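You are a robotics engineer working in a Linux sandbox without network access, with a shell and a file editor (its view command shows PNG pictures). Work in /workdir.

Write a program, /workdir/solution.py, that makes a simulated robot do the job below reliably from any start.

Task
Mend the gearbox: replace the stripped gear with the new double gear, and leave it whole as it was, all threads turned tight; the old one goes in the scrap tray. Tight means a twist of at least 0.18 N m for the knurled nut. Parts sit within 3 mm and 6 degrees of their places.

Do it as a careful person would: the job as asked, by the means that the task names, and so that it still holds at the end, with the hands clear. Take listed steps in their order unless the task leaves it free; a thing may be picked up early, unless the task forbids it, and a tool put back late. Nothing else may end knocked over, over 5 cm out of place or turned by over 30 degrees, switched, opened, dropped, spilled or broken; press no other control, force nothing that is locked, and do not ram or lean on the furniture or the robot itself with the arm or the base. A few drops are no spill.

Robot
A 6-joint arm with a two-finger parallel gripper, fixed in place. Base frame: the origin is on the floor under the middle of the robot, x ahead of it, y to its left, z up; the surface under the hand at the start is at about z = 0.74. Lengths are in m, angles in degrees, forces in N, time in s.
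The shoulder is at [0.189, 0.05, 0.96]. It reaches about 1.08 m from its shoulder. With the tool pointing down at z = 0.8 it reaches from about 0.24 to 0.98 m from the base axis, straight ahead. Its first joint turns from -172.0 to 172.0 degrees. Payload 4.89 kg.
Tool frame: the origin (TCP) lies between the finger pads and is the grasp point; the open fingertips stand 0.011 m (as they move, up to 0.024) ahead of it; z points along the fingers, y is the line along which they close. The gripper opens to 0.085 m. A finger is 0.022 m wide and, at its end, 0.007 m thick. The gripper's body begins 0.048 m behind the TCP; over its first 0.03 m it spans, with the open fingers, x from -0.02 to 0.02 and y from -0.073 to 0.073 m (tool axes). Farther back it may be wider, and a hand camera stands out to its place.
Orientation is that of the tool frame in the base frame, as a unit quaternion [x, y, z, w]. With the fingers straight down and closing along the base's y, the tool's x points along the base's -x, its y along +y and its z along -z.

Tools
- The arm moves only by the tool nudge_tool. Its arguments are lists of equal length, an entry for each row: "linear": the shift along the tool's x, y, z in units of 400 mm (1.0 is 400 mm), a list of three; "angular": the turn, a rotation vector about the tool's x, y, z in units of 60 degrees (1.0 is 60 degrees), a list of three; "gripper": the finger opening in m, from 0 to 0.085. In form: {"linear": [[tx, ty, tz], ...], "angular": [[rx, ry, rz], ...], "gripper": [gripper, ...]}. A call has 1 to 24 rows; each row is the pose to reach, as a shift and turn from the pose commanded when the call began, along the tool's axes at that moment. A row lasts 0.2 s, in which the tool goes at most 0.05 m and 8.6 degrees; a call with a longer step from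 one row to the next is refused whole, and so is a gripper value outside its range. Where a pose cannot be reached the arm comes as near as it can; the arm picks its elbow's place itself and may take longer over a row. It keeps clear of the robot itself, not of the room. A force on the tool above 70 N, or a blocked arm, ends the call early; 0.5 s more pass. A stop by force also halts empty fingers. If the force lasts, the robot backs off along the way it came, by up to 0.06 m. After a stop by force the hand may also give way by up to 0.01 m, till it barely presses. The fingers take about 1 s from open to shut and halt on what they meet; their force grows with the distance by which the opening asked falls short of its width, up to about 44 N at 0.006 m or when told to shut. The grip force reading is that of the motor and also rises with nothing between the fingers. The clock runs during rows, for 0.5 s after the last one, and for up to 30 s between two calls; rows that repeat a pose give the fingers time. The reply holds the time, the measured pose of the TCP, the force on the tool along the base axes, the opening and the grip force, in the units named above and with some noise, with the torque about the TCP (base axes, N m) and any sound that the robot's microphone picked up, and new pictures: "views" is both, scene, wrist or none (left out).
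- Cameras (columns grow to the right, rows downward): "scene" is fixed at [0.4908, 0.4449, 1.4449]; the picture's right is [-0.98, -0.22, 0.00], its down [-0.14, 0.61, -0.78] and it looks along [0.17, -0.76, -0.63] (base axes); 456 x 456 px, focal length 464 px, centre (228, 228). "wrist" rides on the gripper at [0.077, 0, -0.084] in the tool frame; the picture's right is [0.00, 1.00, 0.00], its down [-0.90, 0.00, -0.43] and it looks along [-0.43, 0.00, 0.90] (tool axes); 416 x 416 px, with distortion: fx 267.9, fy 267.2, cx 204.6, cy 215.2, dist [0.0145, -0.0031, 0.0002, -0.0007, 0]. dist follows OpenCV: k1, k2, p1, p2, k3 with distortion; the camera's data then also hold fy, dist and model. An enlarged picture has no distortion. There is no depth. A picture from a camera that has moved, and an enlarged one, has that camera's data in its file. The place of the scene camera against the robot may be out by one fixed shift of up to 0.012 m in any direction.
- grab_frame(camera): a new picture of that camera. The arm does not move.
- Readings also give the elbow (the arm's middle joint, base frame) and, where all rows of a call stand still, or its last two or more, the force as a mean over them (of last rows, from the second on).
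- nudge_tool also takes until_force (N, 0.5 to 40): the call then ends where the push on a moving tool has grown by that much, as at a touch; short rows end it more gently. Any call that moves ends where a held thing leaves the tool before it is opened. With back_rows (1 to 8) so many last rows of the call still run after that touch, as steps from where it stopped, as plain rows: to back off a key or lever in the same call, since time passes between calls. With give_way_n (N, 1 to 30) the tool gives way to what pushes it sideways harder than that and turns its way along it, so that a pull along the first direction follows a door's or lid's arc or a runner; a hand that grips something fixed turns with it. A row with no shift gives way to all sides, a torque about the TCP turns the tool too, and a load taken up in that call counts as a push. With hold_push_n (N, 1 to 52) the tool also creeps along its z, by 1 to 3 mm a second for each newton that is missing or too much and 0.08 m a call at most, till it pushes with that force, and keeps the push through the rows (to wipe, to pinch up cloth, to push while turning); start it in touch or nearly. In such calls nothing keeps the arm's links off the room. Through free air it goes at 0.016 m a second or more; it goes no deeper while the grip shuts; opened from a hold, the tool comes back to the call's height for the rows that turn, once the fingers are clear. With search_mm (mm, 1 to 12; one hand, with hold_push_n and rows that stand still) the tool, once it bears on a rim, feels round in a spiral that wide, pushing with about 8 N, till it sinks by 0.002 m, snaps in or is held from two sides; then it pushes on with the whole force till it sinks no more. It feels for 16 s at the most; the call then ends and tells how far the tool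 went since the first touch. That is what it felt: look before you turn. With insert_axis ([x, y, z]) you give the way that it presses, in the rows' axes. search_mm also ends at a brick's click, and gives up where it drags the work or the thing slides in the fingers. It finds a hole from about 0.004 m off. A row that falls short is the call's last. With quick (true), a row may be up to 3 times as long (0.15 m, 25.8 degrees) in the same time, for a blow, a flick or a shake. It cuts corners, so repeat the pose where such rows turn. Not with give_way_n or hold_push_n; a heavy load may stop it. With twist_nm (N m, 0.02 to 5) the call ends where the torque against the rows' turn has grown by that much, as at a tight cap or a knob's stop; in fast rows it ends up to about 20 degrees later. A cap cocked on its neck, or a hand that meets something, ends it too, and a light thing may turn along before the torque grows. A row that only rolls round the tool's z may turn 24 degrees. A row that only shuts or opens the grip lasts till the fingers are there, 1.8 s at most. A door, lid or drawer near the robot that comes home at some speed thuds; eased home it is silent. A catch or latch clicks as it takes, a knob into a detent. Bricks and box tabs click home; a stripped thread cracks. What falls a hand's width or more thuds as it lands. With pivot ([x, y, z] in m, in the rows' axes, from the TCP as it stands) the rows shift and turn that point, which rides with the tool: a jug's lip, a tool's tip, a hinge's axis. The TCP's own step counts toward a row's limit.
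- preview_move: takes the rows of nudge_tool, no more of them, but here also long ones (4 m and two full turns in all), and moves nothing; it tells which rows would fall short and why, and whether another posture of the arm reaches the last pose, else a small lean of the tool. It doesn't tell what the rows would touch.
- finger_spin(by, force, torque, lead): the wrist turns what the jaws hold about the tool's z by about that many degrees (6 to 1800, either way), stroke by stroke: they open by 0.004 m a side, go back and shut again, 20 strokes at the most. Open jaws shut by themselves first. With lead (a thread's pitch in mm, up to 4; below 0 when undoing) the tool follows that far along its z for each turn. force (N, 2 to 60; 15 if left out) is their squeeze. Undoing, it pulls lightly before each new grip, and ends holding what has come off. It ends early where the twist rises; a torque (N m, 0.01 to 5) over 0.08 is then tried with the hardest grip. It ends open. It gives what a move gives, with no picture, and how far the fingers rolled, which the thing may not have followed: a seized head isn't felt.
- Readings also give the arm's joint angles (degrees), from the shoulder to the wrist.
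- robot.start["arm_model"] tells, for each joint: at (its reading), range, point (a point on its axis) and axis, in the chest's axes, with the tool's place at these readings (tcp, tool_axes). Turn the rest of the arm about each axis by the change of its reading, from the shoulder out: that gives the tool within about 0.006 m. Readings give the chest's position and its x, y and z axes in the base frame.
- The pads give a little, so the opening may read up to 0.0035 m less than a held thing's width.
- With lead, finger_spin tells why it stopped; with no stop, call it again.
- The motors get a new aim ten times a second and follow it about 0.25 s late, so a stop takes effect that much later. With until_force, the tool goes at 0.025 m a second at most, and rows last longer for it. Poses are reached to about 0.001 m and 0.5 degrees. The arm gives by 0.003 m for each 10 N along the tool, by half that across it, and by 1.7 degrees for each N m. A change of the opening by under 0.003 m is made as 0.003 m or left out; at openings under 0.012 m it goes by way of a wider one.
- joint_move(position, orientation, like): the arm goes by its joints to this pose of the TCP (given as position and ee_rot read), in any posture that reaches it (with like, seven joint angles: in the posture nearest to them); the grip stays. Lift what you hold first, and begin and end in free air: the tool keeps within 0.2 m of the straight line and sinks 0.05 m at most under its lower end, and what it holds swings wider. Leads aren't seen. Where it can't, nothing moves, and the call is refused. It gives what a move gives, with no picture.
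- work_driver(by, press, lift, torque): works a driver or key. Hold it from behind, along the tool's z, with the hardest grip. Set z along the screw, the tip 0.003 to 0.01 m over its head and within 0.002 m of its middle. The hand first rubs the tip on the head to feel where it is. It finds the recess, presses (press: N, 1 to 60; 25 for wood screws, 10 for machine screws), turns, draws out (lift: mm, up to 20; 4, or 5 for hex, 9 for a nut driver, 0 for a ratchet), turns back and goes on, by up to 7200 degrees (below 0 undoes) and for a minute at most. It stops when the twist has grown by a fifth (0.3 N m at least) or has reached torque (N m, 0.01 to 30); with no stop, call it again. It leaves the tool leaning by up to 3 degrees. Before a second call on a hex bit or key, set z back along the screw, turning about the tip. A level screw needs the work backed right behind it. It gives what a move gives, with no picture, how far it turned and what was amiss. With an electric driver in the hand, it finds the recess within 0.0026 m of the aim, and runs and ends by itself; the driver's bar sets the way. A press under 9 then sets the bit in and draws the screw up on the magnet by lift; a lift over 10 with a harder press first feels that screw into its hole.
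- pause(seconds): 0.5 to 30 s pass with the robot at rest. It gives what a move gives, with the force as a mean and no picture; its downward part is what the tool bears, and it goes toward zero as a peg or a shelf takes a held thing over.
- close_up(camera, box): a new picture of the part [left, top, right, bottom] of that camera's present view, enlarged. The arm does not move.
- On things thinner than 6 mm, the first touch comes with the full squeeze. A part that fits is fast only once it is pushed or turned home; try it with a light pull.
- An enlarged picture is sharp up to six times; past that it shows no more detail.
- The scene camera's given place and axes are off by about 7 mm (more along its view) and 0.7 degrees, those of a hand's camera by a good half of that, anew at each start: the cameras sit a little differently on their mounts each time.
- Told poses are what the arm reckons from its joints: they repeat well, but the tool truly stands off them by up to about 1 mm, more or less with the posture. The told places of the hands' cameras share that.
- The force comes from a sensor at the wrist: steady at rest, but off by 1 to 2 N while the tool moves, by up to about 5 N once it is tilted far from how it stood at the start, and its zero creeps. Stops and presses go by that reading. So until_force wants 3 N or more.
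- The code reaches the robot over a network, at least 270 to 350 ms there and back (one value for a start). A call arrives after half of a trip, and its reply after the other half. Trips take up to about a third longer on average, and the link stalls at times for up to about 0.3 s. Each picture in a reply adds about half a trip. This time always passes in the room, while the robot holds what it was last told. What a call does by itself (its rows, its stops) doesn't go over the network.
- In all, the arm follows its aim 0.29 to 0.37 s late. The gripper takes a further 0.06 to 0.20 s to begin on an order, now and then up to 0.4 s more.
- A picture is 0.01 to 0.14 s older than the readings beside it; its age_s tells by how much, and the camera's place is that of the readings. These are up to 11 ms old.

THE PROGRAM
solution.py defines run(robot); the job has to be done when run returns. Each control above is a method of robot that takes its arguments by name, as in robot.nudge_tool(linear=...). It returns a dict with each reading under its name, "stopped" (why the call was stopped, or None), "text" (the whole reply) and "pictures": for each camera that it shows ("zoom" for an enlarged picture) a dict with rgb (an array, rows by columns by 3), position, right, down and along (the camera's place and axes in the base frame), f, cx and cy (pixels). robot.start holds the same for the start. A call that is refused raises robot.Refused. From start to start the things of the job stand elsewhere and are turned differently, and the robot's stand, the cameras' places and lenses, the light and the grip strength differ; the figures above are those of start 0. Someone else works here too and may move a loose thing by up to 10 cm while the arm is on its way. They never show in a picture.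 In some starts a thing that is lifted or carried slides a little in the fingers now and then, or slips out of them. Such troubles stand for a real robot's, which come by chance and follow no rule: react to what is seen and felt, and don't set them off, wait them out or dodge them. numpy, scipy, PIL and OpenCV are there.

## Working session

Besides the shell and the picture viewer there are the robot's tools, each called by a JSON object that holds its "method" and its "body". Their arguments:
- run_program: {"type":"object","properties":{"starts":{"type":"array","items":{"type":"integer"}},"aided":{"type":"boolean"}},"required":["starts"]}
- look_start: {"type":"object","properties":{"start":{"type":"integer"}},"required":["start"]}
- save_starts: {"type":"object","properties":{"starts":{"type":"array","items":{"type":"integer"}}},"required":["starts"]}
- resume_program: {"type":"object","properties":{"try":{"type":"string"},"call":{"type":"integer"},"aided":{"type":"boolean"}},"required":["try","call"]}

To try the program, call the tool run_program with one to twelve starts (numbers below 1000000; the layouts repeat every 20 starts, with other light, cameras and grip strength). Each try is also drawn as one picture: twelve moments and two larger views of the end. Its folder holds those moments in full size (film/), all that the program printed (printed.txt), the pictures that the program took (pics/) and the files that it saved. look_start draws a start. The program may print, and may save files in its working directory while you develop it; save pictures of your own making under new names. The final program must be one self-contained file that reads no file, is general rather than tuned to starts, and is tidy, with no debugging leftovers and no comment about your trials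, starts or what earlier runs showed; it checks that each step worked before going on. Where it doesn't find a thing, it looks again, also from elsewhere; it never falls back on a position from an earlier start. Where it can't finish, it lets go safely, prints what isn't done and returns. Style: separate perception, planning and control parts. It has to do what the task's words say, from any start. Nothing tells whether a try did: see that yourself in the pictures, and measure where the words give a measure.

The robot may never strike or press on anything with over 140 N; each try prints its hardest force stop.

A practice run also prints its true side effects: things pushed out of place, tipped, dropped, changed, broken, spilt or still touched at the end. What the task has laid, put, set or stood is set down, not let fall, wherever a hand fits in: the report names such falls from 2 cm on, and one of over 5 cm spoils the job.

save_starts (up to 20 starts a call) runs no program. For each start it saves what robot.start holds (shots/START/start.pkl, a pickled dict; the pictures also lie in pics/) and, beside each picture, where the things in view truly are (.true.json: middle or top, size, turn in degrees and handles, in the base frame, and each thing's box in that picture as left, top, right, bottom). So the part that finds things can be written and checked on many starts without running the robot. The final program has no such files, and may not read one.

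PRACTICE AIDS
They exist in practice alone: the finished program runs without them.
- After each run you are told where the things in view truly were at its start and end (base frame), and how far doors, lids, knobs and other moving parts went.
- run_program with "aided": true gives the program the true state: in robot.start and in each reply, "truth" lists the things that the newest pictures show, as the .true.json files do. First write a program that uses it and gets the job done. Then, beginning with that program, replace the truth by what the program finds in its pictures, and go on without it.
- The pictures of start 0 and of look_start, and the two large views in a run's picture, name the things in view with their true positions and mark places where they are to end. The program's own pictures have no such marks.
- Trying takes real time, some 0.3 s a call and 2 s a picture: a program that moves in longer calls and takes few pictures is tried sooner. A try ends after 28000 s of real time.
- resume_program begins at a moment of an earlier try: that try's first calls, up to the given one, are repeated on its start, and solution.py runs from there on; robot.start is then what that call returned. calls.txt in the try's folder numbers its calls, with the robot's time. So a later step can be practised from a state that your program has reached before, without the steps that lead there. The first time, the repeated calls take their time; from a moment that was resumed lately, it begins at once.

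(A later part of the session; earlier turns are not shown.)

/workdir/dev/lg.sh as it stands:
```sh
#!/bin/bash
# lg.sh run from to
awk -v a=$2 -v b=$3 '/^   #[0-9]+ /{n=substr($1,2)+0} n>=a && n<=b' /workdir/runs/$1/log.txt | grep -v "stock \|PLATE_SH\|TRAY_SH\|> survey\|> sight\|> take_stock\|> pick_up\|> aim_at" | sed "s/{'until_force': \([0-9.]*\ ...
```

```bash
cd /workdir && dev/lg.sh 016_start0 126 135; echo; dev/lg.sh 016_start6 222 233; echo; dev/lg.sh 016_start1 236 254
```

```text
 #127 t683 -> [ 573.9 -565.7 873.9] yaw172.2 s0 F[ 0.7 -0.4 -1.1] o22.7 
 TRUE double gear (0.574, -0.566, 0.85) 171.0 0 rel [-0. -0. 24.]
 #128 t686 -> [ 583. -345. 874.1] yaw90.8 s0 F[ 0.6 -0.6 -0.8] o22.7 
 TRUE double gear (0.583, -0.346, 0.85) 90.0 0 rel [-1. -0. 24.]
 #129 t688 u8.0 -> [ 583.9 -344.5 860. ] yaw90.8 s0 F[ 0.2 0. -0.2] o22.7 
 TRUE double gear (0.584, -0.345, 0.836) 90.0 0 rel [-1. 0. 24.]
 > check_grip
 fit18 #130 DOUBLE_SHAPE GREEN q0.96 [ 584.1 -344.86 824.79] yaw 55.27 tilt 0.4 to -152 | d [-0.66 -0.25 -1.24]
 fit19 #130 DOUBLE_SHAPE GREEN q0.98 [ 584.09 -344.12 826.03] yaw 55.29 tilt 0.5 to 145 | d [-0.01 0.74 0. ]
 held True [ 0.38 -0.1 -33.97] yaw -35.52 tilt 0.4 to 40
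 > slide_on new double gear 
 #131 t690 -> [ 583.8 -344.5 860. ] yaw90.8 s0 F[ 0.3 0.1 -0.2] o22.7 
 #132 t691 u8.0 -> [ 584. -344.6 859. ] yaw90.8 s0 F[ 0.3 -0.3 -0.1] o22.7 
 TRUE double gear (0.584, -0.345, 0.835) 90.0 0 rel [-0. -0. 24.]
 #133 t697 u7.0g2 -> [ 584.4 -345.1 823.8] yaw90.8 s0 F[ 0.8 -0.1 -0.2] o22.7 
 TRUE double gear (0.585, -0.346, 0.8) 90.0 0 rel [-1. 1. 24.]
 #134 t699 u7.0g2 -> [ 584.5 -345.3 821.9] yaw90.8 s0 F[-0.5 -1.1 6.4] o22.7 
 TRUE double gear (0.585, -0.346, 0.798) 90.0 1 rel [-1. 0. 24.]
 > lift
 #135 t703 u7.0g3 -> [ 584.6 -345.1 862.5] yaw90.8 s0 F[ 0.4 -0.6 -0.9] o22.7 
 TRUE double gear (0.585, -0.346, 0.839) 90.0 0 rel [-1. 0. 24.]
Setback: the new double gear does not go down on its seat.
 > set_down 

 #222 t919 -> [ 541.1 -658.9 785.5] yaw-124.3 s0 F[-0.39 -0.48 -0.47] o13.9 
 > lift
 #223 t922 u7.0g3 -> [ 540.9 -658.9 810.6] yaw-124.3 s0 F[-0.6 -0.3 -1.2] o13.9 
 TRUE output gear (0.541, -0.658, 0.788) 127.0 0 rel [-1. 0. 23.]
 > check_grip
 fit37 #224 OUTPUT_SHAPE BLUE q0.98 [ 541.69 -658.28 774.27] yaw -4.18 tilt 0.4 to 56 | d [ 0.92 0.5 -1.36]
 fit38 #224 OUTPUT_SHAPE BLUE q0.92 [ 541.24 -658.95 775.63] yaw -4.17 tilt 0.2 to -124 | d [-0.45 -0.67 0. ]
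 held True [ -0.27 0.54 -34.96] yaw 120.13 tilt 0.5 to -42
 #225 t924 -> [ 540.9 -659. 875.5] yaw-124.3 s0 F[-0.7 0.3 -0.9] o13.9 
 TRUE output gear (0.541, -0.658, 0.853) 127.0 0 rel [-1. 0. 22.]
 #226 t928 -> [ 587.9 -621. 875.9] yaw162.6 s0 F[-0.5 -0.4 -0.7] o13.9 
 TRUE output gear (0.589, -0.621, 0.853) 54.0 1 rel [-1. 0. 23.]
 #227 t931 -> [ 635.3 -582.5 876.1] yaw88.7 s0 F[-0.9 -0.3 -0.6] o13.9 
 TRUE output gear (0.635, -0.583, 0.856) -20.0 0 rel [-0. -0. 20.]
 #228 t932 u8.0 -> [ 635.3 -582.8 861.3] yaw88.8 s0 F[-1.1 -0.2 -0.8] o13.9 
 TRUE output gear (0.635, -0.584, 0.842) -20.0 0 rel [-1. -0. 19.]
 > check_grip
 fit39 #229 OUTPUT_SHAPE BLUE q0.94 [ 634.6 -584.91 828.13] yaw -151.27 tilt 0.2 to -39 | d [-0.31 -1.8 1.79]
 held True [ -2.07 0.8 -33.17] yaw 119.95 tilt 0.4 to -115
 > slide_on output gear 
 #230 t935 -> [ 635.1 -580.7 861.5] yaw88.8 s0 F[-0.4 -0.6 -0.8] o13.9 
 TRUE output gear (0.635, -0.582, 0.842) -20.0 0 rel [-1. -0. 20.]
 #231 t936 u8.0 -> [ 634.8 -580.8 858.1] yaw88.8 s0 F[-0.7 -0.5 -0.8] o13.9 
 TRUE output gear (0.635, -0.582, 0.839) -20.0 0 rel [-1. 0. 19.]
 #232 t941 u7.0g2 -> [ 634.9 -581.2 830.5] yaw89.4 s0 F[-0.8 0.8 5.3] o13.9 
 TRUE output gear (0.635, -0.582, 0.811) -19.0 0 rel [-1. 0. 20.]
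 > lift
 #233 t945 u7.0g3 -> [ 635. -581.7 863.1] yaw89.4 s0 F[-0.3 -0.2 -1.2] o13.9 
 TRUE output gear (0.635, -0.582, 0.844) -19.0 0 rel [-0. 0. 19.]
Setback: the output gear does not go down on its seat.
 > set_down 

 #236 t1080 -> [ 390.3 -639.8 876.5] yaw166.0 s0 F[ 0.7 -0.1 1.3] o84.7 
 #238 t1084 -> [ 439.5 -720. 876.3] yaw-104.1 s0 F[ 0.4 -0.5 1.1] o84.7 
 loc2 #239 NUT_SHAPE near [ 455.07 -655.21 760.73] -> [ 455.61 -654.72 764.35] yaw -77.25 tilt 179.2 to -77 mid [ 455.63 -654.81 757.35] (1.4 s)
 = True
 > put_on knurled nut
 #240 t1102 -> [ 450.6 -699.5 872. ] yaw179.4 s15 F[ 0.7 -1. 1.1] o42.5 
 #241 t1105 -> [ 461.3 -679.6 867.6] yaw102.7 s15 F[0.1 0.3 0.8] o42.5 
 #242 t1107 u8.0 -> [ 461.3 -679.2 834.8] yaw102.7 s15 F[ 0.3 -1. 0.5] o42.5 
 grasp [ 457.64 -663.69 777.24] yaw 102.75 tilt 164.7 to 103 slant 15 w 26 [ 5.48 -0. -14.85] yaw 180.00 tilt 164.0 to -180
 #243 t1112 u5.0 -> [ 457.8 -663.3 777. ] yaw102.7 s15 F[ 0.1 -0.4 0.7] o42.5 
 #244 t1114 -> [ 457.3 -664. 777.8] yaw102.7 s15 F[0.36 0. 1.19] o25.9 
 TRUE knurled nut (0.456, -0.655, 0.757) -164.0 179 rel [ 3. 1. 22.]
 > lift
 #245 t1117 u7.0g3 -> [ 457.7 -663.6 801.9] yaw102.7 s15 F[ 0.3 -0.6 0.5] o25.9 
 TRUE knurled nut (0.456, -0.655, 0.781) -164.0 179 rel [ 3. 0. 22.]
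 > set_down 
 #246 t1120 -> [ 457.4 -663.5 873.2] yaw102.7 s15 F[ 0.7 -0.4 0. ] o25.9 
 TRUE knurled nut (0.456, -0.655, 0.853) -164.0 179 rel [ 3. 1. 22.]
 #247 t1122 -> [ 457.5 -663.7 873.3] yaw102.8 s0 F[ 0.6 -0.4 0.4] o25.9 
 TRUE knurled nut (0.457, -0.66, 0.851) -164.0 165 rel [ 4. 0. 22.]
 #248 t1125 -> [ 528. -702.4 873.2] yaw-179.8 s0 F[ 0.9 -0.4 0.7] o25.9 
 TRUE knurled nut (0.525, -0.702, 0.851) -87.0 165 rel [ 3. 0. 22.]
 #249 t1128 -> [ 528.1 -702.6 873.5] yaw179.5 s60 F[1. 0.3 1.7] o25.9 
 TRUE knurled nut (0.546, -0.702, 0.859) -90.0 105 rel [ 4. 1. 23.]
 #250 t1130 u8.0 -> [ 528.4 -702.5 844.1] yaw179.6 s60 F[0.9 0.1 1.3] o25.9 
 TRUE knurled nut (0.546, -0.702, 0.83) -90.0 105 rel [ 3. 1. 22.]
 #251 t1132 u4.0 -> [ 527.6 -702. 816.6] yaw179.5 s60 F[0.1 0. 1.7] o25.9 
 TRUE knurled nut (0.545, -0.702, 0.802) -90.0 105 rel [ 4. 0. 22.]
 #252 t1136 u4.0 -> [ 527.8 -702.2 795.3] yaw-179.8 s60 F[0.9 0.1 2.1] o25.9 
 TRUE knurled nut (0.545, -0.702, 0.781) -89.0 105 rel [ 4. 0. 22.]
 #253 t1138 -> [ 528. -701.6 844.5] yaw-179.8 s60 F[0.6 0.1 1.3] o25.9 
 TRUE knurled nut (0.546, -0.701, 0.83) -89.0 105 rel [ 4. 0. 23.]
Setback: the knurled nut found no level place.
 > set_down 
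 #254 t1140 -> [ 528. -701.6 872.9] yaw-179.8 s60 F[ 0.7 -0.1 1.7] o25.9 
 TRUE knurled nut (0.546, -0.701, 0.859) -89.0 105 rel [ 3. 0. 23.]
```

```bash
cd /workdir && ls && wc -l src/*
```

```text
dev
old
pics
runs
shots
solution.py
src
start0
  281 src/a_model.py
  486 src/b_see.py
  432 src/c_plan.py
  132 src/d_control.py
  480 src/e_job.py
 1811 total
```

```bash
cd /workdir && cat src/a_model.py
```

```text
"""Mend the gearbox: take it apart, swap the stripped gear for the new one, put it together again.

The file has five parts: geometry and part models, perception, planning, control, and the job.
Lengths are in metres and angles in radians, unless a name or a unit says otherwise.
"""
import contextlib
import itertools

import cv2
import numpy as np
from scipy.ndimage import map_coordinates
from scipy.optimize import least_squares
from scipy.spatial.transform import Rotation

MM = 1e-3
DEG = np.pi / 180
UP = np.array([0.0, 0.0, 1.0])


class Trouble(Exception):
    """The job cannot be finished; the message says why."""


class Setback(Trouble):
    """An attempt has failed, and may be made again after a fresh look."""


# ======================================================================================
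# Geometry and part models
# ======================================================================================

class Pose:
    """A rigid transform."""

    def __init__(self, p=(0.0, 0.0, 0.0), rot=None):
        self.p = np.array(p, float)
        self.rot = Rotation.identity() if rot is None else rot

    def __mul__(self, other):
        return Pose(self.apply(other.p), self.rot * other.rot)

    def inv(self):
        return Pose(-self.rot.inv().apply(self.p), self.rot.inv())

    def apply(self, points):
        return np.asarray(points, float) @ self.rot.as_matrix().T + self.p

    def shifted(self, shift):
        return Pose(self.p + shift, self.rot)

    def raised(self, height):
        return self.shifted(UP * height)

    def at_height(self, z):
        return self.raised(z - self.p[2])

    def varied(self, change):
        """Shifted by change[:3] and turned about its own origin by change[3:6], in outer axes."""
        return Pose(self.p + change[:3], Rotation.from_rotvec(change[3:6]) * self.rot)

    def change_to(self, other):
        return np.append(other.p - self.p, (other.rot * self.rot.inv()).as_rotvec())

    def is_near(self, other, distance, angle):
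        change = self.change_to(other)
        return np.linalg.norm(change[:3]) < distance and np.linalg.norm(change[3:]) < angle

    def turned(self, angle):
        return self.varied([0, 0, 0, 0, 0, angle])

    @property
    def yaw(self):
        x = self.rot.apply([1, 0, 0])
        return np.arctan2(x[1], x[0])

    @property
    def tilt(self):
        return np.arccos(np.clip(self.rot.apply(UP)[2], -1, 1))


def level(p, yaw=0.0):
    return Pose(p, Rotation.from_euler("z", yaw))


def wrap(angle, period=2 * np.pi):
    return (angle + period / 2) % period - period / 2


def heading(angle):
    return np.array([np.cos(angle), np.sin(angle), 0.0])


def apart(a, b):
    """Horizontal distance between two points."""
    return float(np.hypot(a[0] - b[0], a[1] - b[1]))


def beyond(pose, size, points):
    """How far points lie outside a level rectangle, seen from above; negative inside it."""
    return (np.abs(pose.inv().apply(points)[..., :2]) - size / 2).max(axis=-1)


def circle(radius, x=0.0, corners=32):
    angle = np.arange(corners) * 2 * np.pi / corners
    return np.column_stack([x + radius * np.cos(angle), radius * np.sin(angle)])


def rectangle(length, width, corner=0.0):
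    outline = []
    for quarter, (sx, sy) in enumerate([(1, 1), (-1, 1), (-1, -1), (1, -1)]):
        for angle in (quarter + np.linspace(0, 1, 4 if corner else 1)) * np.pi / 2:
            outline.append([sx * (length / 2 - corner) + corner * np.cos(angle),
                            sy * (width / 2 - corner) + corner * np.sin(angle)])
    return np.array(outline)


def toothed_wheel(teeth, bottom, top):
    """The prisms of a spur gear of module 2 mm, with one tooth along x."""
    pitch = teeth * MM
    tooth = pitch * np.array([1, 0]) + MM * np.array(
        [[-2.7, -1.25], [0, -1.1], [1.9, -0.35], [1.9, 0.35], [0, 1.1], [-2.7, 1.25]])
    prisms = [(circle(pitch - 2.5 * MM, corners=2 * teeth), bottom, top)]
    for angle in np.arange(teeth) * 2 * np.pi / teeth:
        c, s = np.cos(angle), np.sin(angle)
        prisms.append((tooth @ [[c, s], [-s, c]], bottom + 0.5 * MM, top - 0.7 * MM))
    return prisms


def stretch(outline, bottom, top):
    """The corners of an upright prism."""
    return np.vstack([np.column_stack([outline, np.full(len(outline), z)]) for z in (bottom, top)])


def edge_points(outline, z, spacing):
    """Points along a counter-clockwise outline at height z, with the outward normal at each."""
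    rows = []
    for a, b in zip(outline, np.roll(outline, -1, axis=0)):
        length = np.linalg.norm(b - a)
        count = max(1, round(length / spacing))
        for share in (np.arange(count) + 0.5) / count:
            rows.append([*(a + share * (b - a)), z, (b - a)[1] / length, (a - b)[0] / length, 0.0])
    return np.array(rows)


def spread(solids, cell):
    """Points all over convex point sets, about one to a cell."""
    points = np.vstack([np.linspace(a, b, 2 + int(np.linalg.norm(b - a) / cell))
                        for solid in solids for a, b in itertools.combinations(solid, 2)])
    corners = np.vstack(solids)
    return np.vstack([corners, points[np.unique(np.rint(points / cell), axis=0, return_index=True)[1]]])


class Shape:
    """A part as convex upright prisms, origin in the middle of its underside, holes in its top.
    `bulk` is a rougher form of it, whose first prism gives the footprint."""

    def __init__(self, prisms, period, spacing, holes=(), bulk=None):
        bulk = bulk or prisms
        self.solids = [stretch(*prism) for prism in prisms]
        self.bulk = [stretch(*prism) for prism in bulk]
        self.corners = np.vstack(self.bulk)
        self.footprint = bulk[0][0]
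        self.area = cv2.contourArea(self.footprint.astype(np.float32))
        self.radius = np.linalg.norm(self.footprint, axis=1).max()
        self.height = self.corners[:, 2].max()
        self.waist = (bulk[0][1] + bulk[0][2]) / 2      # height of the middle of its widest prism
        self.period = period        # turn after which the outline repeats; 0 for a round one
        self.oblong = period == np.pi
        self.edges = np.vstack([edge_points(outline, z, spacing)
                                for outline, bottom, top in prisms for z in {bottom, top}])
        self.rims = np.vstack([edge_points(hole[::-1], self.height, spacing) for hole in holes]
                              or [np.zeros((0, 6))])

    def surroundings(self, pose, margin):
        """Points that enclose the part with a margin."""
        length, width = np.abs(self.footprint).max(axis=0) + margin
        outline = rectangle(2 * length, 2 * width) if self.oblong else circle(length)
        return pose.apply(stretch(outline, 0, self.height))


BIG_TEETH, SMALL_TEETH = 26, 10
BIG_PITCH, SMALL_PITCH = 2 * np.pi / BIG_TEETH, 2 * np.pi / SMALL_TEETH


def gear_shape(core, hub, height):
    """A wheel with a hub on it, whose radius is `hub` with its teeth, if any, and `core` without."""
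    return Shape(toothed_wheel(BIG_TEETH, 0, 8 * MM) + [(circle(core), 8 * MM, height)],
                 BIG_PITCH, 1.2 * MM, [circle(3.25 * MM)],
                 [(circle(27 * MM, corners=24), 0, 8 * MM), (circle(hub, corners=12), 8 * MM, height)])


BOARD_SIZE = np.array([588, 328]) * MM      # of its teal face
BOARD_THICKNESS = 10 * MM
FIXTURE_HEIGHT = 10 * MM                    # of the pegs and rails on it

# Places in the gearbox: origin in the middle of the top of its plate, x towards the output gear.
PLATE_SIZE = np.array([170, 74]) * MM
PLATE_ABOVE_BOARD = 35 * MM
STUD_X = 73 * MM
STUD_TOP = 41 * MM
AXLE_TOP = 31.5 * MM
PINION_TOP = np.array([-40.0, 0, 12]) * MM
DOUBLE_SEAT = np.array([-3.7, 0, 3]) * MM
OUTPUT_SEAT = np.array([32.6, 0, 13]) * MM
BRIDGE_SEAT = np.array([0.0, 0, 25]) * MM
NUT_SEATS = [np.array([side * STUD_X, 0, 33 * MM]) for side in (1, -1)]
GEARBOX_TOP = 47 * MM
THREAD_PITCH_MM = 1.0
NUT_TURNS = 6                   # from where a nut's thread catches to its seat

PLATE_SHAPE = Shape([(rectangle(*PLATE_SIZE), -0.5 * MM, -0.5 * MM)], np.pi, 3 * MM)
DOUBLE_SHAPE = gear_shape(7.5 * MM, 11 * MM, 20 * MM)
OUTPUT_SHAPE = gear_shape(7 * MM, 7 * MM, 26 * MM)
NUT_SHAPE = Shape([(circle(12.7 * MM, corners=64), 4 * MM, 14 * MM), (circle(6 * MM), 0, 4 * MM)],
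                  0, 1.2 * MM, [circle(3.3 * MM)],
                  [(circle(12.9 * MM, corners=20), 4 * MM, 14 * MM), (circle(6.5 * MM, corners=12), 0, 4 * MM)])
BRIDGE_SHAPE = Shape([(rectangle(168 * MM, 28 * MM, 5 * MM), 0, 8 * MM)], np.pi, 1.5 * MM,
                     [circle(7.3 * MM, OUTPUT_SEAT[0]), circle(3.25 * MM, DOUBLE_SEAT[0], 16),
                      circle(3.5 * MM, STUD_X, 16), circle(3.5 * MM, -STUD_X, 16)])
TRAY_SIZE = np.array([120, 100]) * MM
TRAY_SHAPE = Shape([(rectangle(*TRAY_SIZE, 8 * MM), 0, 26 * MM)], np.pi, 3 * MM)
TRAY_FLOOR = 4 * MM
TRAY_SOLIDS = [stretch(rectangle(*TRAY_SIZE), 0, TRAY_FLOOR)] + [
    stretch(rectangle(*(TRAY_SIZE - np.abs(side) * (TRAY_SIZE - 4 * MM))) + side * (TRAY_SIZE / 2 - 2 * MM),
            0, TRAY_SHAPE.height) for side in np.array([[1, 0], [-1, 0], [0, 1], [0, -1]])]

# The fixed parts of the gearbox: what is under the plate, the plate with its pins, the motor pinion.
GEARBOX_BASE = stretch(rectangle(*PLATE_SIZE), -PLATE_ABOVE_BOARD, -6 * MM)
GEARBOX_METAL = [stretch(rectangle(*PLATE_SIZE), -6 * MM, 0)] + [
    stretch(circle(radius, x, 12), 0, top)
    for x, shoulder, tip in ((STUD_X, BRIDGE_SEAT[2], STUD_TOP), (-STUD_X, BRIDGE_SEAT[2], STUD_TOP),
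                             (OUTPUT_SEAT[0], OUTPUT_SEAT[2], AXLE_TOP), (DOUBLE_SEAT[0], DOUBLE_SEAT[2], AXLE_TOP))
    for radius, top in ((6 * MM, shoulder), (3 * MM, tip))]
MOTOR_PINION = stretch(circle(12 * MM, PINION_TOP[0], 12), 0, PINION_TOP[2])

# What may stand above the plate and hide its edges.
GEARBOX_WORKS = [stretch(rectangle(174 * MM, 30 * MM), 0, GEARBOX_TOP),
                 stretch(circle(29 * MM, DOUBLE_SEAT[0]), 0, 12 * MM),
                 stretch(circle(29 * MM, OUTPUT_SEAT[0]), 12 * MM, 22 * MM)]

# The hand, in the tool frame.
TOOL_DOWN = Rotation.from_euler("x", np.pi)     # fingers down, camera on the side of +x
FULL_OPENING = 85 * MM


def fingertip(opening):
    """How far the fingertips stand ahead of the TCP."""
    return np.interp(opening, np.array([0, 14, 26, 40, 56, 70, 85]) * MM,
                     np.array([23.6, 24.0, 23.5, 22.3, 19.5, 15.8, 10.6]) * MM)


def hand_solids(opening):
    """Convex point sets that cover the fingers, their links and the gripper's body."""
    tip, half = fingertip(opening), opening / 2

    def slab(width, inner, outer, z):
        return [[x, y, z] for x in (-width, width) for y in (inner, outer)]

    finger = np.array(slab(11.5 * MM, half - 0.3 * MM, half + 8.5 * MM, tip + 0.5 * MM)
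                      + slab(11.5 * MM, half - 0.3 * MM, half + 15 * MM, tip - 12 * MM)
                      + slab(13 * MM, half - 0.3 * MM, half + 18 * MM, tip - 40 * MM))
    link = np.array(slab(19 * MM, half, half + 20 * MM, tip - 33 * MM)
                    + slab(20 * MM, half + 20 * MM, half + 40 * MM, tip - 50 * MM)
                    + slab(20 * MM, 8 * MM, 75 * MM, -70 * MM))
    body = np.array(slab(21 * MM, -40 * MM, 40 * MM, -47 * MM) + slab(38 * MM, -45 * MM, 45 * MM, -75 * MM))
    return [finger, link, finger * [1, -1, 1], link * [1, -1, 1], body]



def hand_pose(position, yaw, lean=0.0):
    """Fingers down with the camera towards `yaw`, then the fingers swung away from it by `lean`."""
    return Pose(position, Rotation.from_euler("z", yaw) * TOOL_DOWN * Rotation.from_euler("y", -lean))


def backed_off(tool, distance):
    return tool * Pose([0, 0, -distance])


def slant(tool):
    """How far the fingers are from pointing straight down."""
    return np.pi - tool.tilt
```

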